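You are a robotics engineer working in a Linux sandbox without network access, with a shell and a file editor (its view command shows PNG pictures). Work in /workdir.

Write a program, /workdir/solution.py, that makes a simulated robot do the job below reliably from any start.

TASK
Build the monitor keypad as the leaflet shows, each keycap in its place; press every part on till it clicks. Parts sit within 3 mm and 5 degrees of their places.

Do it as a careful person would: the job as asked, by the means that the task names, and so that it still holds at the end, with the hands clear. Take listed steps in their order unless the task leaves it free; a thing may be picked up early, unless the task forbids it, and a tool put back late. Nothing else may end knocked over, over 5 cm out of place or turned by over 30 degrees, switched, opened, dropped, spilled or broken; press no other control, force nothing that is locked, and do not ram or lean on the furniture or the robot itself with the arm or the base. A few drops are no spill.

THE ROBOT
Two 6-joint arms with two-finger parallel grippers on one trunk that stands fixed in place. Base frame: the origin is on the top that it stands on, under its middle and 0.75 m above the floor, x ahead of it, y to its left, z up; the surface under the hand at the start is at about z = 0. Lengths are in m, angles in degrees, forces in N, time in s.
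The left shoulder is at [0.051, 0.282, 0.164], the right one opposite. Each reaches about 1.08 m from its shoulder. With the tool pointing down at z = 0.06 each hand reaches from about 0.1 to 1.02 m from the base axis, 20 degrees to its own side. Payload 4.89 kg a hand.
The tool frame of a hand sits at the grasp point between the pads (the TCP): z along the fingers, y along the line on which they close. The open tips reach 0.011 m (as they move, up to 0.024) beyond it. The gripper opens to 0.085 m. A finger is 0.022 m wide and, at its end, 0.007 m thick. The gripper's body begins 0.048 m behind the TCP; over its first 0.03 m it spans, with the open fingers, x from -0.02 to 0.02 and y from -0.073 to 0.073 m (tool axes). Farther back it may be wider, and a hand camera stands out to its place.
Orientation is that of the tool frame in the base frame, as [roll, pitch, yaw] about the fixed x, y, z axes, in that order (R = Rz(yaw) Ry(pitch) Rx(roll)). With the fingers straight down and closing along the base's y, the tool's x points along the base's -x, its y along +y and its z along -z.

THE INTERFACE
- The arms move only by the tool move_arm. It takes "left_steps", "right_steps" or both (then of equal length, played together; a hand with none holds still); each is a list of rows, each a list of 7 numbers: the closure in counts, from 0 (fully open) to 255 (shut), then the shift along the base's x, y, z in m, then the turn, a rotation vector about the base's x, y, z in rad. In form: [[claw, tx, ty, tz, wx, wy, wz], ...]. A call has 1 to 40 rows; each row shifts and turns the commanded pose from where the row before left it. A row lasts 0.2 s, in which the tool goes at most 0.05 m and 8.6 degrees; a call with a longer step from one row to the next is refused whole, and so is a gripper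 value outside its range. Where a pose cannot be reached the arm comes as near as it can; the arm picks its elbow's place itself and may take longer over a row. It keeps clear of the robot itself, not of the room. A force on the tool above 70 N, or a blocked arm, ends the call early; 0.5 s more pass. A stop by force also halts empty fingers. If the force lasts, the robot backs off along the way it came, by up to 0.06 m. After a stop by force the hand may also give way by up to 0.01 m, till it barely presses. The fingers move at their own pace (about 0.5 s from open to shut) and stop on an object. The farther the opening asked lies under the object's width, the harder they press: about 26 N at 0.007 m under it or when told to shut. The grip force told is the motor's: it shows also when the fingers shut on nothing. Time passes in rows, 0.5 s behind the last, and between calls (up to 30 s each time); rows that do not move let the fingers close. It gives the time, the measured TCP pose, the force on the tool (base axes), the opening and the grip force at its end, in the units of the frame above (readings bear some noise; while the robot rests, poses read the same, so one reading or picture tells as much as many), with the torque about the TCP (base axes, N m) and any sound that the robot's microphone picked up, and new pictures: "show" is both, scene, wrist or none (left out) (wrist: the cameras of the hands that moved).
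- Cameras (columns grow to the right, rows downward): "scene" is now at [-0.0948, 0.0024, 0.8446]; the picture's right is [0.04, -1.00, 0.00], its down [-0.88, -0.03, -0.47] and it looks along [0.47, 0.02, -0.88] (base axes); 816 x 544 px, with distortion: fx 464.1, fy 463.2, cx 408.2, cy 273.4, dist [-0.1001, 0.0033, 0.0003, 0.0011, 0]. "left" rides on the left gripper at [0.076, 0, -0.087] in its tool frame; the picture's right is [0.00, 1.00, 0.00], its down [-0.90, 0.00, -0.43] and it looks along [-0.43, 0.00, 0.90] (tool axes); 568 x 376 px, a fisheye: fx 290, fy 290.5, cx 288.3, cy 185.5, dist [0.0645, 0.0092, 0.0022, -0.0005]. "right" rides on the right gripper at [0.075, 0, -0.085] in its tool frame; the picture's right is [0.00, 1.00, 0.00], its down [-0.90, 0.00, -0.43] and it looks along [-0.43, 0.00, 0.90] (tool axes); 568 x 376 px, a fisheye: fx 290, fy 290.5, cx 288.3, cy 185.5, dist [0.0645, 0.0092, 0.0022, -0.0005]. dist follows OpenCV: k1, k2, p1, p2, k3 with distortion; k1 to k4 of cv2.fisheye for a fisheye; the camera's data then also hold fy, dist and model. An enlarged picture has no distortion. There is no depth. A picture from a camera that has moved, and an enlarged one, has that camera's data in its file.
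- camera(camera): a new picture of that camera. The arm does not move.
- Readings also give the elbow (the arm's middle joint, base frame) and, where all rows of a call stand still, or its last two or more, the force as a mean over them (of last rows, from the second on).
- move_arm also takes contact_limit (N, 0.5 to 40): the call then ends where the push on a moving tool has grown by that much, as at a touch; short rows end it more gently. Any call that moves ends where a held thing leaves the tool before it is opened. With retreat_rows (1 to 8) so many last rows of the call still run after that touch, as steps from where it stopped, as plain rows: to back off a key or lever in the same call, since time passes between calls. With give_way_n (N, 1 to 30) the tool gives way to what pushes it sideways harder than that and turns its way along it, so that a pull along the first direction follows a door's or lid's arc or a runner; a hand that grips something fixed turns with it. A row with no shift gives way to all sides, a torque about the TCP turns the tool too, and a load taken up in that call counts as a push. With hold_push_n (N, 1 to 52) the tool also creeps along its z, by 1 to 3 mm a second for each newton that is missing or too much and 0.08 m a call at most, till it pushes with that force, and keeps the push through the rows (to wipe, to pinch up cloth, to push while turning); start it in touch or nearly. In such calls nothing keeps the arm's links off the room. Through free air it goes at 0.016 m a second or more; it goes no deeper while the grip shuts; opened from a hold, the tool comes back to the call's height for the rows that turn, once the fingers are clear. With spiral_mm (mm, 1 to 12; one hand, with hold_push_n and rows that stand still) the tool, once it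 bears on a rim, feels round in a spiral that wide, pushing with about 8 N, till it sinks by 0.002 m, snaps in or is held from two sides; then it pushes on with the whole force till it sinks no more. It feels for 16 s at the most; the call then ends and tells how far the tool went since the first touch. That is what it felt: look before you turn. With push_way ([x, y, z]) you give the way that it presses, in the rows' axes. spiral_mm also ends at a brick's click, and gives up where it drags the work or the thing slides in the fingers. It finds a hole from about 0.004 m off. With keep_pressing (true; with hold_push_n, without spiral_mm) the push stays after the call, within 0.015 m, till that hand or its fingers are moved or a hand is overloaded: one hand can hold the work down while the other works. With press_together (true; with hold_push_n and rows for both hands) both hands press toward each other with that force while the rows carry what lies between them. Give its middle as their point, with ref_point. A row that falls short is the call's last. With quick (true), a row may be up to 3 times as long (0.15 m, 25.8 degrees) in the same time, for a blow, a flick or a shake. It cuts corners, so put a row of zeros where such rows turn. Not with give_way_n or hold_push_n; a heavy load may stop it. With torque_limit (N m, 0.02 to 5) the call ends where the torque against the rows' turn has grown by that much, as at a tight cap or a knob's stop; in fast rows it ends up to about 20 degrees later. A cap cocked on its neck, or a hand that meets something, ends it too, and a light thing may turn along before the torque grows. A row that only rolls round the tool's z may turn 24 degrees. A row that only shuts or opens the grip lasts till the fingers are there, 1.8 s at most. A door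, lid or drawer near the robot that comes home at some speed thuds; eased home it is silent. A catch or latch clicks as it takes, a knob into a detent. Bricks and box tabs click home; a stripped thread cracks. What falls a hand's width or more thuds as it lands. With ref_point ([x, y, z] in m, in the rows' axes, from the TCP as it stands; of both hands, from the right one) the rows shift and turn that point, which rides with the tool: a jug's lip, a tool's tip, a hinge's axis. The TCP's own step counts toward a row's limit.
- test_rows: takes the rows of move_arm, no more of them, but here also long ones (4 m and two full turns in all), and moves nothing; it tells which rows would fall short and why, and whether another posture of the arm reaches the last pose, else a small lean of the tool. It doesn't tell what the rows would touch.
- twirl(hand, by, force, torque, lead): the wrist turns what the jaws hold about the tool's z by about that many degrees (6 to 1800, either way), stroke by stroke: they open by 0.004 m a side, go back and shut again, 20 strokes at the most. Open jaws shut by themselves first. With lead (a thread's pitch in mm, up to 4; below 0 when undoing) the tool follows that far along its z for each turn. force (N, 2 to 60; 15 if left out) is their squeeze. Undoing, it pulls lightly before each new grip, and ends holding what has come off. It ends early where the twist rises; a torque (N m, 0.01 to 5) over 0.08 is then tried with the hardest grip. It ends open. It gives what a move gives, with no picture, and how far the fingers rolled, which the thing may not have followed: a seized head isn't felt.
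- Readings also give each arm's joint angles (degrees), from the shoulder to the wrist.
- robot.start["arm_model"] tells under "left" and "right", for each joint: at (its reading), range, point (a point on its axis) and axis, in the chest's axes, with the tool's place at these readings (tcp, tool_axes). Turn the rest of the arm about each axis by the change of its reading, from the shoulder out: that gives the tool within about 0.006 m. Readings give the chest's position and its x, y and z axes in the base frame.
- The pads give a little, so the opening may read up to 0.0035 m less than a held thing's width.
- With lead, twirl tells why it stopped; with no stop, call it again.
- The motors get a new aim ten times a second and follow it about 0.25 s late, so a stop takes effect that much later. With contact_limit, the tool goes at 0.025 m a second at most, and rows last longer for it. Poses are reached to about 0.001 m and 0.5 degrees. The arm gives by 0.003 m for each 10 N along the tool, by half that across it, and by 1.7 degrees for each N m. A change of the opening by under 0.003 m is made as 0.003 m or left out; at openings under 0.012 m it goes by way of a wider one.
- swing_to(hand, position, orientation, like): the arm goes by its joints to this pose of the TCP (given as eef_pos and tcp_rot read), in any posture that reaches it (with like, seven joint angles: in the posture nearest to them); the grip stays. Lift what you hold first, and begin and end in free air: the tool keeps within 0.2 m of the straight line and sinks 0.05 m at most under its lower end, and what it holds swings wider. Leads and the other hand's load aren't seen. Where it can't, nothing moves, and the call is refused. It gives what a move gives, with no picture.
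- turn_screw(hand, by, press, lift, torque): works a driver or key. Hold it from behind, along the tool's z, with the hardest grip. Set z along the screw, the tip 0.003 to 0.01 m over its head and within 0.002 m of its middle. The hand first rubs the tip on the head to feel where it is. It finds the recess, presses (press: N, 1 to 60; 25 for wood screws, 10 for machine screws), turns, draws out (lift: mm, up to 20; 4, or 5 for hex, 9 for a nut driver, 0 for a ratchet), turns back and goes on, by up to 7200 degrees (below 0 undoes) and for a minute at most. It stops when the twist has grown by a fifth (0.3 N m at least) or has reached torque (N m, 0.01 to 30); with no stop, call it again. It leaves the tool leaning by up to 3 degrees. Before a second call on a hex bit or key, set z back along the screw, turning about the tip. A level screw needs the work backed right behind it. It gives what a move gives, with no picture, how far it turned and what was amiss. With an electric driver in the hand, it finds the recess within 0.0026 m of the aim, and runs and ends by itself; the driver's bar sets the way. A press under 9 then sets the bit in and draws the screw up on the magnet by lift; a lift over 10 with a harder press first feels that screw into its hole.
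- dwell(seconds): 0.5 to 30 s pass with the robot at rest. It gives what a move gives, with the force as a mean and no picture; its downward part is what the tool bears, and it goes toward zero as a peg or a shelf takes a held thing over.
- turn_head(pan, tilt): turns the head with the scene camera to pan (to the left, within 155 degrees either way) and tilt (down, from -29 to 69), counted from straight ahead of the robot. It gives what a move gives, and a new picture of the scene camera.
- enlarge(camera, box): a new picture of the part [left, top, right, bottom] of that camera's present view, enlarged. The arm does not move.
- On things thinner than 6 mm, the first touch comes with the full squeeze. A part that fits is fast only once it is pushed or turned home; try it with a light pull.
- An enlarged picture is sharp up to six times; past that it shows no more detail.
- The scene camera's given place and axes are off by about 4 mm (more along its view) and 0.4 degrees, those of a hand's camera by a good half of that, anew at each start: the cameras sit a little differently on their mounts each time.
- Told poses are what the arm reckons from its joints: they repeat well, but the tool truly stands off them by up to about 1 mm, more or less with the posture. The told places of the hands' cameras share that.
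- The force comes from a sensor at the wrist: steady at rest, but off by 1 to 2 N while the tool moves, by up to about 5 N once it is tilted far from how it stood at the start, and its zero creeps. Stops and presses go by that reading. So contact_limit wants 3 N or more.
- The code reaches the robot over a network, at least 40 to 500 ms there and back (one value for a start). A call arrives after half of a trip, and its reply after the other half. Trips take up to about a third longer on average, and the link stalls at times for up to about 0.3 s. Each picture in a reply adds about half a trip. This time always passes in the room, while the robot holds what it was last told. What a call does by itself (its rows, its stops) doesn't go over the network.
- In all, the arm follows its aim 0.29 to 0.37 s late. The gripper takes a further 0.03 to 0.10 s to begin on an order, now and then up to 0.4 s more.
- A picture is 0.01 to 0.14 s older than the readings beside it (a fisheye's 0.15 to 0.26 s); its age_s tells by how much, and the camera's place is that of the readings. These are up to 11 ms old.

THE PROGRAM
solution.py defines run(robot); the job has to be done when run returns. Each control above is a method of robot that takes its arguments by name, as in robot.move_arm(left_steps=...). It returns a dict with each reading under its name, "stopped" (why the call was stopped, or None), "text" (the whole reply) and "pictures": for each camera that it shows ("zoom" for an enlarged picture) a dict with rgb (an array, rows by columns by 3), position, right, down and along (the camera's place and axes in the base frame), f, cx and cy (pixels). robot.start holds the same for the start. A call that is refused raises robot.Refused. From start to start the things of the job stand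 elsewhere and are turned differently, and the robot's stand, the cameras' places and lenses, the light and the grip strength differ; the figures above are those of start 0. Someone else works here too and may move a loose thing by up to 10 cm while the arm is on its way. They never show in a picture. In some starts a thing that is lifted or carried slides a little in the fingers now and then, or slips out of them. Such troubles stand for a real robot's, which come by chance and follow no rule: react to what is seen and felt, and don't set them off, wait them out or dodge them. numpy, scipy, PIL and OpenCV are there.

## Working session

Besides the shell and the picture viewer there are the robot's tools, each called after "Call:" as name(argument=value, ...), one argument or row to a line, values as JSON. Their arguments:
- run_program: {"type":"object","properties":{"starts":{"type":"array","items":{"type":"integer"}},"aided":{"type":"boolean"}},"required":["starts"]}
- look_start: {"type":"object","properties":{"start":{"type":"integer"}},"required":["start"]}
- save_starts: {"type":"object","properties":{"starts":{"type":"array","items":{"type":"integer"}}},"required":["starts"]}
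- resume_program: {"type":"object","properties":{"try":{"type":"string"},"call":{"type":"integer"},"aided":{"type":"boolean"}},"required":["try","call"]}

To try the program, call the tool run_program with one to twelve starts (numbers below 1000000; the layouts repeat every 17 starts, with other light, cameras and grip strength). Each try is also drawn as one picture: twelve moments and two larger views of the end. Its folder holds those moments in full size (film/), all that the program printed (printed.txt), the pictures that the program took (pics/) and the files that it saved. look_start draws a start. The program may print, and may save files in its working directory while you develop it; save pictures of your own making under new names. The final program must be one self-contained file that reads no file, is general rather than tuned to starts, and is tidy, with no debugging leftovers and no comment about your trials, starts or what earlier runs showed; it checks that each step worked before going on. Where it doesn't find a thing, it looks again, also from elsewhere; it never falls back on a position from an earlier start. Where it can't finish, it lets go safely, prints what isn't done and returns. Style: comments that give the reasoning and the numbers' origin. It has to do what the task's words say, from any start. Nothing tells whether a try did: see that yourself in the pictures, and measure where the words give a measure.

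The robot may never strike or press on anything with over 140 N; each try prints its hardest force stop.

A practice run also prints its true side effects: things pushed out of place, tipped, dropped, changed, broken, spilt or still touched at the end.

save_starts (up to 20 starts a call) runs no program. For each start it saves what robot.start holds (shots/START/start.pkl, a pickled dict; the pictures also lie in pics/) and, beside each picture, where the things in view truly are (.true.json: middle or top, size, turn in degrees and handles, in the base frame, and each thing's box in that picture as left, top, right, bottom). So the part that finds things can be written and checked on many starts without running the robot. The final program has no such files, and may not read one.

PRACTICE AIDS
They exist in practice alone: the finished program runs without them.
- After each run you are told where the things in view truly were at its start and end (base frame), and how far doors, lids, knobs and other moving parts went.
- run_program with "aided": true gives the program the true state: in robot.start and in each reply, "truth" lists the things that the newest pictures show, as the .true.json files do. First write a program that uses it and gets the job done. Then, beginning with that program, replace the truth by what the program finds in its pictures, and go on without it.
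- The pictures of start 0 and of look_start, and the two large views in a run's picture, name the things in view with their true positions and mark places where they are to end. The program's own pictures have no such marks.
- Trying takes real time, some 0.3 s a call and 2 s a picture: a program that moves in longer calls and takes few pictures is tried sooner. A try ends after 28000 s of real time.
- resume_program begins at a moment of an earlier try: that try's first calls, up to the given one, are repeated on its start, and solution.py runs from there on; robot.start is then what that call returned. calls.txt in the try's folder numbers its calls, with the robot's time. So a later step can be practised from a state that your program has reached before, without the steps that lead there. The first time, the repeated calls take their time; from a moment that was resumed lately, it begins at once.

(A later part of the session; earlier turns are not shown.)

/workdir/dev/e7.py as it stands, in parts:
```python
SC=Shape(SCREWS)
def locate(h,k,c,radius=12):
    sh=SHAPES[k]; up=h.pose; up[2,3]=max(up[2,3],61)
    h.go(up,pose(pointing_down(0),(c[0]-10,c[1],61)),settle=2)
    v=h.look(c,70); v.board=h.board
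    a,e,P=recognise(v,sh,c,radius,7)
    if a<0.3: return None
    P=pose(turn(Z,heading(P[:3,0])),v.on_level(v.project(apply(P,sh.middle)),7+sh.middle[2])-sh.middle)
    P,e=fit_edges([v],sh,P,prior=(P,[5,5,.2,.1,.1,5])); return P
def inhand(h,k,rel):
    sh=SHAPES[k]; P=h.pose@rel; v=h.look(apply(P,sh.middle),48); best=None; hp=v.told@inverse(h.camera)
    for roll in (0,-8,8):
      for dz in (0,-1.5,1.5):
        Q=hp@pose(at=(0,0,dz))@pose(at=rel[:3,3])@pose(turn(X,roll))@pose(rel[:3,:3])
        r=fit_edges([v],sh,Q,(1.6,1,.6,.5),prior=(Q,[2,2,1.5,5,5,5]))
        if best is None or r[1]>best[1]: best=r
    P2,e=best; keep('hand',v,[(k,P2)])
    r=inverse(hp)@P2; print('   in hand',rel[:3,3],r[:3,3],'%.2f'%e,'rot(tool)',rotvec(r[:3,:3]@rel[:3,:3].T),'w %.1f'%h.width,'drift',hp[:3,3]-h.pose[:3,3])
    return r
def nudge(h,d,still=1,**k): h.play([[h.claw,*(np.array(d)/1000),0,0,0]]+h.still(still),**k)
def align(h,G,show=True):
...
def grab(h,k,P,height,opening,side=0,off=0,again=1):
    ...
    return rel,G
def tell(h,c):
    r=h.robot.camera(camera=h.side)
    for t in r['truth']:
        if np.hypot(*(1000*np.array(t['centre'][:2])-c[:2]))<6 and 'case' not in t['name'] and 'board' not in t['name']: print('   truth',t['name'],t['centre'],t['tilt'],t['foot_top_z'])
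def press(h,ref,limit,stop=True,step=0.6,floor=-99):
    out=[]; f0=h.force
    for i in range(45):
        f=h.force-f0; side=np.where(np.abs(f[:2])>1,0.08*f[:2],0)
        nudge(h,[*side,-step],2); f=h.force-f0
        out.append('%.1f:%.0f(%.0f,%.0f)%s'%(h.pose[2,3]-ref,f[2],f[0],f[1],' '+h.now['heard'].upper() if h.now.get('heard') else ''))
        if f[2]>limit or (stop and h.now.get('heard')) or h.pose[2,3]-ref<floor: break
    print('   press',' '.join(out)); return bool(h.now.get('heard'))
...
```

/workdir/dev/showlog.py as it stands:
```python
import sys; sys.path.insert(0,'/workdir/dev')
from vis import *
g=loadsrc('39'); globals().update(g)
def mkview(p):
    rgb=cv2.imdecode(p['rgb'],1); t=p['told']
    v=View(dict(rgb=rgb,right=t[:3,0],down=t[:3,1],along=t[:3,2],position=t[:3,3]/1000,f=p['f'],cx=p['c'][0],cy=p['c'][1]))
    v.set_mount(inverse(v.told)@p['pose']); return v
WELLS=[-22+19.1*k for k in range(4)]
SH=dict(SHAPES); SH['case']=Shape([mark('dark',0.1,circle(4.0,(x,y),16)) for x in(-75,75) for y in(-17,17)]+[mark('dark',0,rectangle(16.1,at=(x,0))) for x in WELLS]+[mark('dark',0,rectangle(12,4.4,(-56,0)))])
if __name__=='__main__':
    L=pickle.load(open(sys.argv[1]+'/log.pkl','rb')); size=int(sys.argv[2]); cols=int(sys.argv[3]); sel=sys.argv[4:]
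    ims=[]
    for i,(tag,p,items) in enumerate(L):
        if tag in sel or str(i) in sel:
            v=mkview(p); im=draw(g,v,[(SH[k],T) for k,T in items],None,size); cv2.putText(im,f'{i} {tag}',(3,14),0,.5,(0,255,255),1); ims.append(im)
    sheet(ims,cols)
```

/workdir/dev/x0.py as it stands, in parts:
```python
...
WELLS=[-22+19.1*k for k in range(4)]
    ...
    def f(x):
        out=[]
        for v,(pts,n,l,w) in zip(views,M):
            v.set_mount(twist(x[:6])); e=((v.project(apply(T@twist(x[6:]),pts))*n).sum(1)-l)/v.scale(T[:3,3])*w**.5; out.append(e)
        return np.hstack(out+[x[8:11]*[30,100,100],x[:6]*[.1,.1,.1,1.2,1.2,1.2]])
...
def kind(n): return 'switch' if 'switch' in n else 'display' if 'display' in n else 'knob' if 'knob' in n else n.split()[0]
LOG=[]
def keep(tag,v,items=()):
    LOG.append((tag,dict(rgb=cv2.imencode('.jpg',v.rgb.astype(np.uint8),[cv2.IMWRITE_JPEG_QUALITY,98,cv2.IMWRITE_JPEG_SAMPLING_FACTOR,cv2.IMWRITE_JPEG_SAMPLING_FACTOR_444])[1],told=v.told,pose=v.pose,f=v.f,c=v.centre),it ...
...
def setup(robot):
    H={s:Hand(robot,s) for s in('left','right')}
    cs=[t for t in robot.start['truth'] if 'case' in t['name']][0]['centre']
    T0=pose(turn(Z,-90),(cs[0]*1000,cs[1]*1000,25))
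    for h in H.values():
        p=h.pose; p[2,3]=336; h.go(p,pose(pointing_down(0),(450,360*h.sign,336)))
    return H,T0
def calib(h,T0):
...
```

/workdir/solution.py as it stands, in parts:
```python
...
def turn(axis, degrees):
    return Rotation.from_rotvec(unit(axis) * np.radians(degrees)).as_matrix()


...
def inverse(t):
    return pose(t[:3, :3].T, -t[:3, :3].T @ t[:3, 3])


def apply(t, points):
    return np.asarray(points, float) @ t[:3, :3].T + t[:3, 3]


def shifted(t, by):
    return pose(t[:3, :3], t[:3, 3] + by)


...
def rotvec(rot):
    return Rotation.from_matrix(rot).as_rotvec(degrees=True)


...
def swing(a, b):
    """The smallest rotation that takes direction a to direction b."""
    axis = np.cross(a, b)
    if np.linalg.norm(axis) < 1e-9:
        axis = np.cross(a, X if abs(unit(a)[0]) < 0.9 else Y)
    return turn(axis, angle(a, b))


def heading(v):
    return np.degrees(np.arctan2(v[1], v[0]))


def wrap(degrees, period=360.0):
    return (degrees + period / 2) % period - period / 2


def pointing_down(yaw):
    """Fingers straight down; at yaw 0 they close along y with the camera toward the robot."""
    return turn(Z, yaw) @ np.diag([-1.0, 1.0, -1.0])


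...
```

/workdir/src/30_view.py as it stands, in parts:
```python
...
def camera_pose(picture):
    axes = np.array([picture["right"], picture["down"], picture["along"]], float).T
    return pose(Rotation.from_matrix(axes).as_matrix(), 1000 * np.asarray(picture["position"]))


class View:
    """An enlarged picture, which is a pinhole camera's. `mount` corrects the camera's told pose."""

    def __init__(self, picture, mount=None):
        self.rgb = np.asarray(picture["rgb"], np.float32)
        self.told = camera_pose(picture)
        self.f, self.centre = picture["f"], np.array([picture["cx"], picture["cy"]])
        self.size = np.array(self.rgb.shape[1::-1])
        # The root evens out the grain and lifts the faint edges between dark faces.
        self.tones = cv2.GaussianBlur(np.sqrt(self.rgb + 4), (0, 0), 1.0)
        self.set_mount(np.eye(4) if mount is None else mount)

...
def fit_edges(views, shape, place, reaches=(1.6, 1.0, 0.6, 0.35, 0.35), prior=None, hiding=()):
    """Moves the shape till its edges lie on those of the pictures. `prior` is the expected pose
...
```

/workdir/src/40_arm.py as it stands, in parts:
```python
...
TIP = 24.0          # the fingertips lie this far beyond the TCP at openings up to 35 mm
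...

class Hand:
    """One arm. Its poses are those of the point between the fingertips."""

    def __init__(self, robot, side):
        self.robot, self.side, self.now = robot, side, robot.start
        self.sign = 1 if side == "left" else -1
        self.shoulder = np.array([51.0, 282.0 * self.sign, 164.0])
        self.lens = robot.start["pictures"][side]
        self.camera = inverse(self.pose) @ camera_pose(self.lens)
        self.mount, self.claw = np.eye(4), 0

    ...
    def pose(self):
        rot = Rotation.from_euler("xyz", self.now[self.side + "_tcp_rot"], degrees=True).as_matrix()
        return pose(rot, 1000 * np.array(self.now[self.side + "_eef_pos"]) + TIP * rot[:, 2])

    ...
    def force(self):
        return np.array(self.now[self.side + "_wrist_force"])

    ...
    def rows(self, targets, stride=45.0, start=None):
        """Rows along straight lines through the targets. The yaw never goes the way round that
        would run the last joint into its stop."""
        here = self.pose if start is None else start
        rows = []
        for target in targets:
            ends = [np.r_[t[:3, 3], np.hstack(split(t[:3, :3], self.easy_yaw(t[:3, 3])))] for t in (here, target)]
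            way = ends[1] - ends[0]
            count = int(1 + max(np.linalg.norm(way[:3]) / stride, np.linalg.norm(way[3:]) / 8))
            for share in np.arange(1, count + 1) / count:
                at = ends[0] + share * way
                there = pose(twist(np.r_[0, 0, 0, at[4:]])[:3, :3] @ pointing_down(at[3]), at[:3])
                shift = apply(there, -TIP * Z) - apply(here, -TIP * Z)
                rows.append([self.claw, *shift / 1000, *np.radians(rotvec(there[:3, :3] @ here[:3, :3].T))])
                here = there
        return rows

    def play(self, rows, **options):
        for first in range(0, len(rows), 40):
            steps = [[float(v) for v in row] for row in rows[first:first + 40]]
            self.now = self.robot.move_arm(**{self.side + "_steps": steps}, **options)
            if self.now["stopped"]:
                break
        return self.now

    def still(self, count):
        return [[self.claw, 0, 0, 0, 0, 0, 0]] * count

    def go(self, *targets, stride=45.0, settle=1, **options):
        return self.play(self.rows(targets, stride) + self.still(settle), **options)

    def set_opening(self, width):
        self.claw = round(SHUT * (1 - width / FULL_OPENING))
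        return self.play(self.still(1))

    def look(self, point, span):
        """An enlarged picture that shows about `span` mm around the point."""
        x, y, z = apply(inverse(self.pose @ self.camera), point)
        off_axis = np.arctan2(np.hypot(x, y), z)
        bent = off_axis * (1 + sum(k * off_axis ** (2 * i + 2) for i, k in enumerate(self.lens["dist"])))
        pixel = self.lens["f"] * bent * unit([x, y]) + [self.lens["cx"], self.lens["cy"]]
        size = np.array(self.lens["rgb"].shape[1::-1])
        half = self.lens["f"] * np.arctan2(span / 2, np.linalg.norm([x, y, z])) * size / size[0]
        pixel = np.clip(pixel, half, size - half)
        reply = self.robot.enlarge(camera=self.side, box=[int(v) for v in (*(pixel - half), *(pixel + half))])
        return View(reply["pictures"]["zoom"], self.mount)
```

```bash
cd /workdir && python3 - <<'EOF'
s=open('src/40_arm.py').read()
s=s.replace('''        here = self.pose if start is None else start
        rows = []
        for target in targets:
''','''        here = self.pose if start is None else start
        rows = []
        for target in targets:
            shift = tcp(target) - tcp(here)
            target = shifted(target, np.round(shift) - shift)
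''')
s=s.replace("shift = apply(there, -TIP * Z) - apply(here, -TIP * Z)","shift = tcp(there) - tcp(here)")
s=s.replace('''class Hand:''','''def tcp(place):
    return apply(place, -TIP * Z)


class Hand:''')
s=s.replace('''        return View(reply["pictures"]["zoom"], self.mount)''','''        return View(reply["pictures"]["zoom"], self.mount, self.pose @ self.camera)''')
s=s.replace('''    def set_opening(''','''    def step(self, shift, rotation=(0, 0, 0), settle=2):
        return self.play([[self.claw, *np.divide(shift, 1000), *np.radians(rotation)]] + self.still(settle))

    def home_in(self, target, point, heights):
        """Comes down over the target through the given heights. The motors' aim moves on a grid of
        1 mm, so a lean of a degree or so about the TCP does the rest for that point of the hand."""
        lever = target[:3, :3] @ (point + TIP * Z)
        for count, height in enumerate(heights):
            wanted = tcp(target) + height * Z - tcp(self.pose)
            shift = np.round(wanted)
            if count and np.abs(wanted[:2]).max() < 0.75:
                shift[:2] = 0
            rot = swing(lever, lever + (wanted - shift) * [1, 1, 0]) @ target[:3, :3]
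            self.step(shift, rotvec(rot @ self.pose[:3, :3].T))

    def set_opening(''')
open('src/40_arm.py','w').write(s)
s=open('src/30_view.py').read()
s=s.replace("def __init__(self, picture, mount=None):","def __init__(self, picture, mount=None, told=None):").replace("self.told = camera_pose(picture)","self.told = camera_pose(picture) if told is None else told")
open('src/30_view.py','w').write(s)
e=open('dev/x0.py').read()
e=e.replace("""    cs=[t for t in robot.start['truth'] if 'case' in t['name']][0]['centre']
""","""    L=[t for t in robot.start['truth'] if 'leaflet' in t['name']][0]['centre']; cs=[round((L[0]-0.268-0.028)/0.05)*0.05+0.028,round((L[1]+0.005)/0.05)*0.05-0.005]
    cs=([t['centre'] for t in robot.start['truth'] if 'case' in t['name']]+[cs])[0]
""")
open('dev/x0.py','w').write(e)
e=open('dev/e7.py').read()
a=e.index('def nudge'); b=e.index('def tell')
e=e[:a]+'''def grab(h,k,P,height,opening,side=0,off=0,again=0,ask=0):
    yaw=wrap(heading(P[:3,0]),180 if k=='display' else 90) if k!='knob' else 0
    R=pointing_down(yaw); G=pose(R,np.r_[P[:2,3],7+height]+off*R[:,0]+side*R[:,1])
    h.claw=round(255*(1-opening/85.2))
    h.go(shifted(G,20*Z),settle=2); h.go(shifted(G,6*Z),stride=5,contact_limit=3); h.home_in(G,np.zeros(3),(4,2,0))
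    z=h.pose[2,3]; f=h.force[2]
    err=(inverse(h.pose)@P)[:3,3]
    if ask: h.set_opening(ask)
    h.set_opening(0); w=[h.width]
    if h.width>10:
      for i in range(again):
        h.set_opening(h.width+3.5); w.append(h.width); h.set_opening(0); w.append(h.width)
    print(k,'h',height,'open',opening,'ask',ask,'-> z %.1f f %.1f'%(z,f),'y err %.2f'%err[1],'w',np.round(w,1))
    rel=inverse(h.pose)@P; rel[1,3]=0; G=h.pose
    h.go(shifted(G,30*Z),stride=20,settle=2)
    return rel,G
'''+e[b:]
a=e.index('def press'); b=e.index('def run')
e=e[:a]+'''def press(h,ref,limit,stop=True,floor=-99):
    out=[]; f0=h.force
    for i in range(30):
        h.step([0,0,-1],settle=3); f=h.force-f0
        out.append('%.1f:%.1f(%.0f,%.0f)%s'%(h.pose[2,3]-ref,f[2],f[0],f[1],' '+h.now['heard'].upper() if h.now.get('heard') else ''))
        if f[2]>limit or (stop and h.now.get('heard')) or h.pose[2,3]-ref<floor: break
    print('   press',' '.join(out)); return bool(h.now.get('heard'))
def unload(h):
    for i in range(4):
        if h.force[2]<2: break
        h.step([0,0,np.ceil(0.3*h.force[2])])
TOP={'switch':10.5,'display':9.1,'knob':17.6}
def insert(h,k,rel,x,z0,seat,side,miss=(0,0),early=False,over=False):
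    R=pointing_down(-90*side)
    def aim(rel,z,R=R): return pose(R,apply(h.case,[x,0,z0])-R@rel[:3,3]+[miss[0],miss[1],z])
    h.go(aim(rel,35),aim(rel,10),settle=2); rel=inhand(h,k,rel)
    v=h.look(apply(h.case,[-75*side,0,0]),70); T,s=fit_edges([v],SC,h.case,(2.5,1.6,1,.6,.4,.4),prior=(h.case,[3,3,.2,.05,.05,.5])); print('   case moved',apply(T,[x,0,0])-apply(h.case,[x,0,0]),'%.2f'%s); h.case=T
    up=R@rel[:3,2]; roll=np.degrees(np.arcsin(up@R[:,1])); R2=turn(R[:,0],-roll)@R
    if abs((R2@rel[:3,2])@R[:,1])>0.01: R2=turn(R[:,0],roll)@R
    G=aim(rel,0,R2); h.go(shifted(G,8*Z)); h.home_in(G,rel[:3,3],(6,4,2)); print('   miss',(h.pose@rel)[:3,3]-apply(h.case,[x,0,z0]),'lean',rotvec(h.pose[:3,:3]@R2.T))
    ref=aim(rel,seat-z0,R2)[2,3]
    snap=press(h,ref,4 if early else 22,floor=-2.5); unload(h)
    h.set_opening(25); h.go(shifted(h.pose,18*Z),settle=2); S=apply(h.case,[x,0,seat]); tell(h,S)
    if over or not snap:
        h.set_opening(0); top=25+TOP.get(k,16.3); h.go(pose(R,np.r_[S[:2],top+5]))
        press(h,top,22,stop=not over,floor=-5); unload(h); h.go(shifted(h.pose,18*Z),settle=2); h.set_opening(25); tell(h,S)
    keep('after',h.look(S,60))
def run(robot):
  try:
    H,T0=setup(robot)
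    def where(k): return [1000*np.array(t['centre']) for t in robot.start['truth'] if kind(t['name'])==k and 'cloth' not in t['name']]
    h=H['left']; h.case=calib(h,T0)
    o=[]; R0=h.pose[:3,:3]
    for i in range(8): h.step([0,0,0],[0.15,0.1,0]); o.append(rotvec(h.pose[:3,:3]@R0.T))
    print('rot steps',np.round(o,1).tolist())
    n=0
    for c in where('switch'):
        P=locate(h,'switch',c)
        if P is None: continue
        rel,G=grab(h,'switch',P,6.5,24,off=0)
        if h.width<10: continue
        insert(h,'switch',rel,WELLS[n],0,-5.5,1 if n<2 else -1,early=n==1); n+=1
    P=locate(h,'display',where('display')[0])
    if P is not None:
        rel,G=grab(h,'display',P,7,24)
        if h.width>10: insert(h,'display',rel,-56,0,-5.5,1)
    h.go(pose(pointing_down(0),(350,250,176)),pose(pointing_down(0),(450,360,336)))
    h=H['right']; h.case=calib(h,T0)
    c=where('yellow')[0]
    for height,opening,ask in((0,22,0),(0,30,0),(1,22,0),(1,30,0),(0,22,17),(1,22,17),(0,23,19)):
        P=locate(h,'yellow',c)
        if P is None: break
        c=P[:3,3]+[0,0,5]
        rel,G=grab(h,'yellow',P,height,opening,ask=ask); inhand(h,'yellow',rel)
        h.go(shifted(G,3*Z)); h.go(G,stride=1,contact_limit=3); h.set_opening(26)
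    for k,x,z0,seat,side in(('yellow',WELLS[0],10.5,6.7,1),('blue',WELLS[1],10.5,6.7,1),('green',WELLS[2],10.5,6.7,-1),('red',WELLS[3],10.5,6.7,-1),('knob',63,12,1.9,-1)):
        if k!='knob' and x>WELLS[n-1]: continue
        P=locate(h,k,c if k=='yellow' else where(k)[0])
        if P is None: continue
        rel,G=grab(h,k,P,3 if k=='knob' else 0.5,24,off=-2*side)
        if h.width>10: insert(h,k,rel,x,z0,seat,side,early=k in('blue','red'))
  finally:
    pickle.dump(LOG,open('log.pkl','wb'))
'''
e=e.replace(",'drift',hp[:3,3]-h.pose[:3,3]","")
open('dev/e9.py','w').write(e)
EOF
cat src/*.py dev/x0.py dev/e9.py > solution.py && python3 -c "import solution"
```

```text
(no output)
```

Call:
run_program(
  starts=[2,19],
  aided=true,
)

```text
start 2: the program ran to its end; ended at 866 s after 546 calls; force stops 0; side effects: none; picture: runs/012_start2/film.png
truly, at the start (base frame, m): black key switch middle [0.53, 0.251, 0.015], turned -11.0 degrees; black key switch middle [0.45, 0.052, 0.015], turned -171.0 degrees; black key switch middle [0.229, 0.175, 0.015], turned 8.0 degrees; black key switch middle [0.469, 0.111, 0.015], turned 2.0 degrees; yellow keycap middle [0.292, -0.229, 0.012], turned -17.0 degrees; blue keycap middle [0.458, 0.013, 0.012], turned 19.0 degrees; green keycap middle [0.512, -0.263, 0.012], turned -42.0 degrees; red keycap middle [0.425, -0.096, 0.012], turned -48.0 degrees; blue display module middle [0.234, -0.13, 0.015], turned -133.0 degrees; black volume knob middle [0.332, -0.308, 0.015], turned 137.0 degrees; leaflet middle [0.646, -0.005, 0.133], turned -90.0 degrees; feet carton middle [0.688, -0.435, 0.025], turned -83.0 degrees; ribbons carton middle [0.668, -0.555, 0.025], turned -88.0 degrees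; grey keypad case middle [0.378, -0.005, 0.022], turned -90.0 degrees; green kit board middle [0.378, -0.005, 0.008], turned -90.0 degrees; bezel clips carton middle [0.688, 0.345, 0.021], turned -96.0 degrees
truly, at the end (base frame, m): black key switch middle [0.379, 0.018, 0.024], turned -90.0 degrees; black key switch middle [0.379, -0.001, 0.024], turned 90.0 degrees; black key switch middle [0.379, -0.02, 0.024], turned 90.0 degrees; black key switch middle [0.379, -0.039, 0.024], turned 90.0 degrees; yellow keycap middle [0.379, 0.018, 0.033], turned -90.0 degrees; blue keycap middle [0.379, -0.001, 0.033], turned -90.0 degrees; green keycap middle [0.379, -0.02, 0.033], turned 90.0 degrees; red keycap middle [0.379, -0.039, 0.033], turned 0.0 degrees; blue display module middle [0.379, 0.052, 0.027], turned 90.0 degrees; black volume knob middle [0.379, -0.067, 0.035], turned -133.0 degrees; grey keypad case middle [0.379, -0.004, 0.022], turned -90.0 degrees; green kit board middle [0.378, -0.005, 0.008], turned -90.0 degrees; leaflet middle [0.646, -0.005, 0.133], turned -90.0 degrees; yellow cloth middle [0.404, 0.422, 0.022], its own corners [[0.294, 0.391, 0.001], [0.417, 0.385, 0.001], [0.448, 0.503, 0.001], [0.375, 0.368, 0.022]], 18% lying open; bezel clips carton middle [0.688, 0.345, 0.021], turned -96.0 degrees; hinges carton middle [0.678, 0.465, 0.026], turned -93.0 degrees
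2.1:11.8(-1,-3) -2.8:12.3(-2,-3) -4.1:12.0(-3,-3) SNAP
   truth black key switch [0.379, -0.001, 0.024] 2 [0.016, 0.032]
   truth blue keycap [0.379, -0.001, 0.033] 2 [0.028, 0.038]
green h 0.5 open 24 ask 0 -> z 7.1 f 0.5 y err -0.20 w [18.5]
   in hand [-1.86  0.    0.17] [-2.72  0.05 -0.33] 0.67 rot(tool) [-8.46  1.33  0.52] w 18.5
   case moved [1.16 0.74 0.  ] 1.00
   miss [0.25 0.05 2.17] lean [-1.4   0.56  0.29]
   press 4.9:0.3(-0,-0) 3.9:0.2(0,-0) 2.8:0.5(0,1) 1.7:-0.1(1,1) 1.3:0.8(1,0) 1.2:2.5(1,0) 1.1:5.2(0,-1) -0.4:4.3(0,2) -0.5:7.0(-0,-0) -0.5:7.1(0,0) -0.7:8.8(1,1) -1.2:10.3(-0,1) -1.8:11.0(0,1) -2.9:11.6(-1,0)
   truth black key switch [0.379, -0.021, 0.025] 1 [0.017, 0.033]
   truth green keycap [0.378, -0.021, 0.035] 1 [0.03, 0.04]
   press 3.5:0.4(0,0) 2.6:-0.1(1,0) 1.5:0.1(0,0) 0.4:0.1(0,1) 0.4:-0.1(0,1) -1.4:1.0(0,1) -1.5:2.6(0,0) -1.6:5.1(-0,-0) -1.7:7.6(-0,-0) -1.6:7.5(0,0) -1.7:9.1(1,1) -2.2:11.2(0,0) -3.0:12.4(0,0) -3.3:13.3(-0,0) -4.1:14.0(-0,-0) SNAP
   truth black key switch [0.379, -0.02, 0.024] 1 [0.016, 0.032]
   truth green keycap [0.379, -0.02, 0.033] 1 [0.028, 0.038]
red h 0.5 open 24 ask 0 -> z 7.4 f 1.9 y err 0.05 w [17.9]
   in hand [-1.93  0.    0.71] [-1.48  0.03 -0.18] 0.61 rot(tool) [-1.    3.11 -0.55] w 17.9
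   case moved [0.18 0.07 0.01] 1.00
   miss [ 0.18 -0.18  1.85] lean [-0.9   0.38  0.2 ]
   press 4.7:0.9(-0,-1) 4.0:1.9(0,-0) 4.0:3.7(-0,-1) 3.9:6.3(-1,-1)
   truth black key switch [0.379, -0.039, 0.028] 1 [0.02, 0.037]
   truth red keycap [0.379, -0.039, 0.039] 1 [0.034, 0.044]
   press 4.0:0.8(-0,0) 2.8:1.1(-0,0) 2.2:2.0(-1,-1) 2.0:3.6(-1,-1) 1.9:5.9(-2,-1) 1.7:8.2(-2,-2) 1.7:8.6(-2,-2) 1.3:10.4(-1,-2) 0.7:11.5(-1,-2) 0.2:12.9(-1,-3) -0.2:15.2(-2,-4) -1.3:13.9(-1,-3) -2.2:13.8(-1,-3) -2.8:14.7(-1,-3) -4.2:15.5(-2,-4) SNAP
   truth black key switch [0.379, -0.039, 0.024] 1 [0.015, 0.032]
   truth red keycap [0.379, -0.039, 0.033] 1 [0.028, 0.038]
knob h 3 open 24 ask 0 -> z 10.2 f 0.6 y err -0.06 w [19.6]
   in hand [-1.99  0.    3.32] [-1.97 -0.54  2.66] 0.62 rot(tool) [-0.14  0.34  0.23] w 19.6
   case moved [0.28 0.04 0.01] 1.00
   miss [0.06 0.1  1.96] lean [-1.6   0.45 -0.41]
   press 11.4:-0.3(0,0) 10.3:-0.1(0,-0) 9.0:-0.7(0,-0) 8.5:-0.1(0,0) 8.0:-0.3(0,-0) 7.0:0.7(0,-0) 6.1:0.9(0,-1) 5.1:0.6(-0,-0) 3.9:0.6(0,-0) 3.1:0.2(0,-0) 2.3:1.1(0,-0) 2.1:5.5(-1,-1) 2.1:5.6(-1,-1) 1.9:8.5(-1,-1) 1.5:10.9(-2,-2) 1.4:13.8(-3,-2) 0.5:13.3(-0,-2) SNAP
   truth black volume knob [0.379, -0.067, 0.035] 0 [0.027, 0.043]

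start 19: the program ran to its end; ended at 563 s after 420 calls; force stops 0; side effects: none; picture: runs/012_start19/film.png
truly, at the start (base frame, m): black key switch middle [0.53, 0.251, 0.015], turned -11.0 degrees; black key switch middle [0.45, 0.052, 0.015], turned -171.0 degrees; black key switch middle [0.229, 0.175, 0.015], turned 8.0 degrees; black key switch middle [0.469, 0.111, 0.015], turned 2.0 degrees; yellow keycap middle [0.292, -0.229, 0.012], turned -17.0 degrees; blue keycap middle [0.458, 0.013, 0.012], turned 19.0 degrees; green keycap middle [0.512, -0.263, 0.012], turned -42.0 degrees; red keycap middle [0.425, -0.096, 0.012], turned -48.0 degrees; blue display module middle [0.234, -0.13, 0.015], turned -133.0 degrees; black volume knob middle [0.332, -0.308, 0.015], turned 137.0 degrees; feet carton middle [0.688, -0.435, 0.025], turned -83.0 degrees; ribbons carton middle [0.668, -0.555, 0.025], turned -88.0 degrees; leaflet middle [0.646, -0.005, 0.133], turned -90.0 degrees; bezel clips carton middle [0.688, 0.345, 0.021], turned -96.0 degrees; yellow cloth middle [0.404, 0.422, 0.022], its own corners [[0.294, 0.391, 0.001], [0.418, 0.385, 0.001], [0.448, 0.502, 0.001], [0.375, 0.368, 0.022]], 18% lying open; grey keypad case middle [0.378, -0.005, 0.022], turned -90.0 degrees
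truly, at the end (base frame, m): black key switch middle [0.45, 0.256, 0.015], turned 5.0 degrees; black key switch middle [0.379, 0.017, 0.024], turned 90.0 degrees; black key switch middle [0.379, -0.002, 0.03], turned -91.0 degrees; black key switch middle [0.379, -0.021, 0.026], turned 90.0 degrees; yellow keycap middle [0.379, 0.017, 0.033], turned -90.0 degrees; blue keycap middle [0.379, -0.002, 0.039], turned -89.0 degrees; green keycap middle [0.379, -0.022, 0.035], turned 90.0 degrees; red keycap middle [0.425, -0.096, 0.012], turned -48.0 degrees; blue display module middle [0.379, 0.051, 0.027], turned 91.0 degrees; black volume knob middle [0.379, -0.068, 0.035], turned -132.0 degrees; grey keypad case middle [0.379, -0.005, 0.022], turned -90.0 degrees; green kit board middle [0.378, -0.005, 0.008], turned -90.0 degrees; leaflet middle [0.646, -0.005, 0.133], turned -90.0 degrees; yellow cloth middle [0.404, 0.422, 0.022], its own corners [[0.294, 0.391, 0.001], [0.418, 0.385, 0.001], [0.448, 0.502, 0.001], [0.375, 0.368, 0.022]], 18% lying open; bezel clips carton middle [0.688, 0.345, 0.021], turned -96.0 degrees; hinges carton middle [0.678, 0.465, 0.026], turned -93.0 degrees
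.01 -0.03] 0.71 rot(tool) [-0.59  2.58  0.36] w 17.9
yellow h 0.5 open 24 ask 0 -> z 7.5 f 0.2 y err -0.22 w [17.9]
   in hand [1.98 0.   0.49] [ 2.28  0.08 -0.8 ] 0.70 rot(tool) [ 2.86  2.75 -0.49] w 17.9
   case moved [ 0.1   0.03 -0.01] 1.00
   miss [ 0.35 -0.14  1.76] lean [ 0.5   0.37 -0.1 ]
   press 4.2:-0.1(0,0) 3.3:0.2(0,0) 2.1:0.1(0,0) 1.6:0.9(-0,-0) 1.4:3.0(-0,-0) 1.2:5.2(-0,0) 1.2:5.0(-0,0) 0.8:7.3(-0,-0) 0.7:9.9(1,-0) 0.1:11.2(-2,-1) -0.2:11.7(0,-1) -0.8:13.4(-1,-2) -1.4:13.7(0,-2) -2.4:13.1(0,-2) -4.3:13.7(-3,-2) SNAP
   truth black key switch [0.379, 0.017, 0.024] 1 [0.016, 0.032]
   truth yellow keycap [0.379, 0.017, 0.033] 1 [0.028, 0.038]
blue h 0.5 open 24 ask 0 -> z 7.7 f 0.0 y err -0.04 w [17.9]
   in hand [2.24 0.   0.59] [ 2.75  0.16 -0.93] 0.69 rot(tool) [ 2.5   1.18 -0.5 ] w 17.9
   case moved [ 0.15 -0.02 -0.  ] 1.00
   miss [0.22 0.18 2.86] lean [ 1.8  -0.79  0.29]
   press 6.6:1.9(-0,-1) 4.3:-0.6(1,-0) 4.2:1.6(0,-0) 4.1:4.2(-0,-1)
   truth black key switch [0.379, -0.002, 0.031] 2 [0.022, 0.039]
   truth blue keycap [0.379, -0.002, 0.041] 2 [0.036, 0.046]
   press 5.1:-0.1(0,0) 4.3:0.1(0,0) 3.9:3.0(-0,-0) 3.8:5.2(-1,-1) 3.3:7.6(-1,-1) 3.1:9.8(-1,-1) 3.1:9.8(-1,-1) 2.9:12.5(0,-1) 1.9:12.4(-0,0) SNAP
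   truth black key switch [0.379, -0.002, 0.03] 2 [0.022, 0.039]
   truth blue keycap [0.379, -0.002, 0.039] 2 [0.034, 0.045]
green h 0.5 open 24 ask 0 -> z 6.8 f 0.0 y err 0.02 w [17.9]
   in hand [-2.04  0.   -0.17] [-1.67  0.26 -1.05] 0.68 rot(tool) [ 1.25  2.6  -0.14] w 17.9
   case moved [-0.27 -0.08 -0.01] 1.00
   miss [-0.04 -0.1   1.68] lean [ 0.1  -1.15  0.2 ]
   press 4.6:0.2(0,-0) 3.4:0.0(0,-0) 2.6:0.2(0,-0) 2.4:3.0(-0,-0) 2.3:5.7(-1,-1) 2.2:8.3(-2,-2) 2.2:8.1(-1,-1) 1.3:10.2(-2,-2) 0.6:11.2(-2,-1) 0.2:12.5(-2,-2) 0.1:13.7(-2,-2) -1.7:12.8(-3,-3) SNAP
   truth black key switch [0.379, -0.021, 0.026] 1 [0.017, 0.034]
   truth green keycap [0.379, -0.021, 0.035] 1 [0.03, 0.04]
knob h 3 open 24 ask 0 -> z 9.9 f 0.0 y err 0.07 w [19.6]
   in hand [-2.09  0.    2.87] [-2.13  0.14  2.84] 0.60 rot(tool) [ 0.08 -1.36 -0.44] w 19.6
   case moved [-0.03  0.33  0.01] 1.00
   miss [-0.07  0.15  2.24] lean [1.4  0.13 0.  ]
   press 11.3:0.1(0,-0) 10.3:0.0(0,0) 9.4:0.1(0,0) 8.6:1.4(0,1) 8.2:3.1(0,0) 6.2:0.0(-0,0) 4.9:0.1(0,0) 3.9:0.3(0,0) 2.8:0.2(0,0) 1.6:0.3(-0,0) 1.1:2.0(0,1) 1.1:3.2(0,0) 1.3:5.7(-0,0) 1.1:8.3(-1,-0) 1.0:11.1(-2,-1) 0.9:13.7(-3,-1) -0.3:13.4(-1,-1) SNAP
   truth black volume knob [0.379, -0.068, 0.035] 0 [0.027, 0.043]
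```

```bash
cd /workdir && cat runs/012_start2/printed.txt | cut -c1-400 | sed 's/truth black key switch/T sw/' | head -75
```

```text
left [-2.02  0.11  3.22 -0.18  0.14  0.08 -0.23 -0.66 -0.   -0.    0.   -0.18] 0.1396452995113775
rot steps [[0.0, 0.0, 0.0], [0.0, 0.0, 0.0], [0.5, 0.4, 0.0], [0.5, 0.4, 0.0], [0.5, 0.4, 0.0], [1.0, 0.3, 0.0], [1.1, 0.9, 0.0], [1.1, 0.8, 0.0]]
switch h 6.5 open 24 ask 0 -> z 13.2 f 0.4 y err 0.17 w [15.7]
   in hand [0.23 0.   6.2 ] [ 0.63 -0.07  5.04] 0.69 rot(tool) [-0.1   0.41  0.16] w 15.7
   case moved [-0.29  0.26 -0.  ] 1.00
   miss [0.26 0.34 2.17] lean [-0.4  0.6 -0.1]
   press 7.2:1.4(-0,0) 6.5:2.5(-1,0) 5.6:3.8(-1,0) 5.4:5.1(-1,1) 5.1:7.3(-2,1) 4.9:8.0(-2,1) 4.1:9.1(-2,2) 3.8:9.8(-2,2) 3.5:12.0(-3,2) 3.0:14.4(-3,3) 1.2:11.6(-3,2) SNAP
   T sw [0.378, 0.017, 0.028] 1 [0.02, 0.037]
switch h 6.5 open 24 ask 0 -> z 13.5 f 0.2 y err -0.32 w [15.7]
   in hand [0.28 0.   6.49] [ 0.41 -0.08  5.93] 0.78 rot(tool) [0.03 0.66 0.12] w 15.7
   case moved [-0.04 -0.28 -0.  ] 1.00
   miss [-0.24  0.25  1.67] lean [-0.1  -1.17  0.  ]
   press 6.5:1.6(-0,-0) 5.9:3.5(-1,0) 5.5:4.9(-1,0)
   T sw [0.377, -0.002, 0.033] 1 [0.024, 0.041]
   press 5.2:0.8(0,0) 4.9:2.7(0,0) 4.6:4.4(1,-0) 4.2:7.2(1,-1) 3.5:6.8(1,-1) 2.8:9.1(1,-1) 2.6:10.1(1,0) 2.3:11.9(2,-1) 2.0:12.5(1,-2) 1.8:14.8(1,-1) -1.1:11.8(-2,2) SNAP
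   T sw [0.378, -0.002, 0.027] 3 [0.019, 0.036]
switch h 6.5 open 24 ask 0 -> z 13.6 f 0.7 y err -0.33 w [15.7]
   in hand [0.16 0.   6.59] [ 0.38 -0.32  6.04] 0.79 rot(tool) [-0.47  0.6  -0.12] w 15.7
   case moved [ 0.23 -0.36  0.  ] 1.00
   miss [-0.07 -0.23  1.97] lean [0.   0.46 0.  ]
   press 6.7:1.2(-1,-0) 6.2:2.0(-1,-0) 5.4:3.7(-1,-0) 5.1:5.0(-1,-0) 5.0:5.2(-2,-3) 4.9:7.4(-2,0) 4.5:10.0(-2,1) 3.3:11.2(-2,2) 3.0:12.4(-3,-1) 2.9:13.1(-3,2) 2.5:14.5(-4,-0) 0.2:12.1(-4,2) SNAP
   T sw [0.378, -0.021, 0.028] 1 [0.02, 0.036]
switch h 6.5 open 24 ask 0 -> z 13.0 f 0.2 y err 0.10 w [15.7]
   in hand [0.01 0.   6.  ] [-0.06 -0.12  4.86] 0.80 rot(tool) [-0.63 -0.44 -0.54] w 15.7
   case moved [ 0.57  0.56 -0.  ] 1.00
   miss [ 0.13 -0.15  2.15] lean [0.4  0.02 0.1 ]
   press 6.8:0.8(-0,1) 6.3:2.2(-1,2) 5.5:3.3(-1,2) 5.2:4.5(-1,2) 5.0:6.8(-1,3) 4.6:9.3(-2,3) 4.0:9.0(-2,3) 3.5:11.8(-2,4) 3.3:12.6(-2,4) 3.0:14.6(-3,4) 2.8:15.3(-3,4) 1.3:13.5(-3,2) SNAP
   T sw [0.378, -0.04, 0.028] 0 [0.02, 0.037]
display h 7 open 24 ask 0 -> z 13.7 f 0.3 y err 0.20 w [16.]
   in hand [-0.18  0.    6.87] [-0.06 -0.27  6.43] 0.64 rot(tool) [ 0.16 -0.16 -0.09] w 16.0
   case moved [-0.31  0.18  0.  ] 1.00
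   miss [0.16 0.29 2.48] lean [-0.5   0.66 -0.  ]
   press 7.2:0.9(-1,0) 6.5:1.9(-0,0) 6.2:2.6(-0,0) 5.7:4.0(-0,0) 5.4:5.3(-1,1) 4.8:7.3(-1,1) 3.9:8.8(-1,1) 3.4:9.4(-2,-2) 3.2:10.5(-2,1) 2.8:12.5(-2,1) 2.8:12.7(-2,-2) 0.3:10.5(-1,-2) SNAP
   truth blue display module [0.379, 0.052, 0.027] 1 [0.019, 0.035]
right [-0.3  -0.1  -0.95  0.19 -0.04 -0.02 -0.5   0.75 -0.   -0.   -0.   -0.57] 0.17283796315721206
yellow h 0 open 22 ask 0 -> z 7.0 f 2.8 y err -0.14 w [17.9]
   in hand [0.13 0.   0.09] [ 1.05 -0.07 -0.35] 0.65 rot(tool) [-0.19  3.21 -0.26] w 17.9
yellow h 0 open 30 ask 0 -> z 7.1 f 0.9 y err -0.31 w [17.9]
   in hand [0.21 0.   0.68] [ 0.23 -0.45 -0.87] 0.63 rot(tool) [6.58 2.52 0.54] w 17.9
yellow h 1 open 22 ask 0 -> z 7.7 f 0.8 y err 0.16 w [18.5]
   in hand [0.1  0.   0.69] [ 0.19 -0.06 -0.61] 0.73 rot(tool) [-6.16  2.    0.64] w 18.5
yellow h 1 open 30 ask 0 -> z 7.9 f 0.1 y err -0.16 w [18.5]
   in hand [0.16 0.   0.8 ] [-0.12 -0.16 -0.88] 0.64 rot(tool) [-6.39  2.3   0.19] w 18.5
yellow h 0 open 22 ask 17 -> z 7.3 f 1.3 y err 0.05 w [17.9]
   in hand [0.38 0.   0.69] [ 0.82 -0.19 -0.32] 0.57 rot(tool) [-0.93  2.78  0.26] w 17.9
yellow h 1 open 22 ask 17 -> z 7.7 f 0.2 y err -0.17 w [17.9]
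   in hand [-0.18  0.    0.69] [ 0.67 -0.05 -0.21] 0.69 rot(tool) [-1.75  2.82 -0.09] w 17.9
yellow h 0 open 23 ask 19 -> z 7.3 f 0.9 y err 0.10 w [17.9]
   in hand [-0.06  0.    0.49] [-0.46 -0.02 -0.  ] 0.70 rot(tool) [-5.92  1.99  0.43] w 17.9
yellow h 0.5 open 24 ask 0 -> z 7.9 f 2.0 y err 0.16 w [18.5]
   in hand [1.87 0.   0.93] [ 2.27 -0.13 -0.73] 0.70 rot(tool) [-8.27  1.81  0.88] w 18.5
   case moved [-0.39 -0.05  0.01] 1.00
   miss [ 0.15 -0.04  2.32] lean [-0.4   0.63  0.1 ]
   press 4.9:0.0(0,0) 4.1:-0.6(0,0) 3.0:-0.4(-0,-1) 2.1:0.0(-0,-1) 1.9:2.2(-1,-1) 1.7:4.2(-1,-1) 1.6:6.4(-1,-1) 1.4:9.2(0,-2) 1.2:9.4(-2,-0) 0.4:10.9(-3,-0) 0.3:11.7(-1,-3) -0.6:12.9(-0,-3) -1.9:12.1(-0,-0) -2.7:12.6(-1,-3)
   T sw [0.378, 0.018, 0.024] 4 [0.016, 0.033]
   truth yellow keycap [0.379, 0.018, 0.035] 4 [0.029, 0.04]
   press 3.9:0.1(-0,-0) 3.1:0.1(-0,-0) 2.0:0.0(-1,-1) 1.1:0.0(-1,-0) 0.2:-0.2(-1,0) -1.0:0.1(-0,0) -1.8:0.7(-0,-1) -2.1:2.6(-0,-1) -2.3:4.8(-0,-1) -2.4:7.6(-1,-2) -2.4:7.6(-1,-2) -2.5:10.3(-2,-3) -2.8:12.4(-3,-3) -3.2:14.8(-3,-3) -3.3:15.7(-5,-3) -3.5:18.0(-4,-4) -4.4:18.4(-3,-4) SNAP
   T sw [0.379, 0.018, 0.024] 1 [0.015, 0.032]
   truth yellow keycap [0.379, 0.018, 0.033] 1 [0.028, 0.038]
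blue h 0.5 open 24 ask 0 -> z 7.3 f 0.6 y err -0.09 w [17.9]
   in hand [1.94 0.   0.32] [ 1.4  -0.06  0.29] 0.65 rot(tool) [-5.02 -0.02  0.73] w 17.9
   case moved [-0.2  -0.18  0.01] 1.00
   miss [-0.   -0.07  1.37] lean [1.2  0.9  0.21]
   press 4.3:-0.7(0,-0) 3.1:0.1(0,0) 2.1:0.2(1,0) 1.0:0.3(1,-1) 1.0:3.2(0,-4) 1.0:5.2(2,-5)
   T sw [0.379, -0.001, 0.027] 2 [0.019, 0.036]
   truth blue keycap [0.379, -0.001, 0.038] 2 [0.032, 0.043]
   press 3.7:-0.9(1,-0) 3.1:-0.9(-0,-0) 1.7:-0.6(0,-1) 1.1:-0.4(0,-1) 0.9:1.5(0,-1) 0.7:4.2(-0,-1) 0.2:6.9(-1,-2) 0.1:9.3(-2,-2) 0.1:9.5(-1,-3) -0.2:11.4(-2,-3) -0.8:12.3(-1,-3) -2.1:11.8(-1,-3) -2.8:12.3(-2,-3) -4.1:12.0(-3,-3) SNAP
   T sw [0.379, -0.001, 0.024] 2 [0.016, 0.032]
   truth blue keycap [0.379, -0.001, 0.033] 2 [0.028, 0.038]
green h 0.5 open 24 ask 0 -> z 7.1 f 0.5 y err -0.20 w [18.5]
   in hand [-1.86  0.    0.17] [-2.72  0.05 -0.33] 0.67 rot(tool) [-8.46  1.33  0.52] w 18.5
   case moved [1.16 0.74 0.  ] 1.00
   miss [0.25 0.05 2.17] lean [-1.4   0.56  0.29]
   press 4.9:0.3(-0,-0) 3.9:0.2(0,-0) 2.8:0.5(0,1) 1.7:-0.1(1,1) 1.3:0.8(1,0) 1.2:2.5(1,0) 1.1:5.2(0,-1) -0.4:4.3(0,2) -0.5:7.0(-0,-0) -0.5:7.1(0,0) -0.7:8.8(1,1) -1.2:10.3(-0,1) -1.8:11.0(0,1) -2.9:11.6(-1,0)
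   T sw [0.379, -0.021, 0.025] 1 [0.017, 0.033]
```

View /workdir/runs/012_start2/film.png

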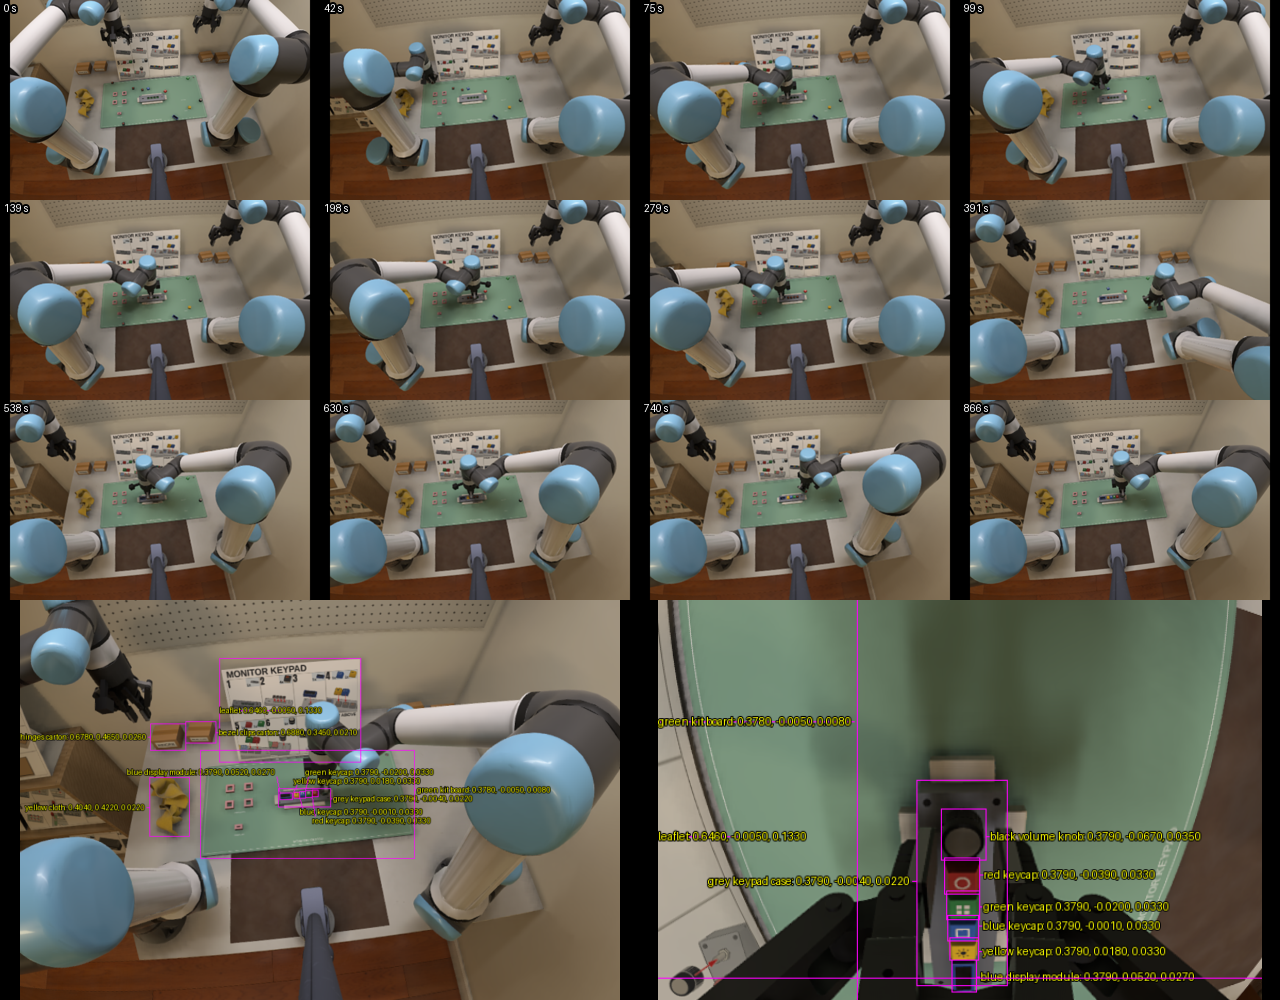

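```bash
cd /workdir && python3 dev/showlog.py runs/012_start2 300 5 after
```

```text
(no output)
```

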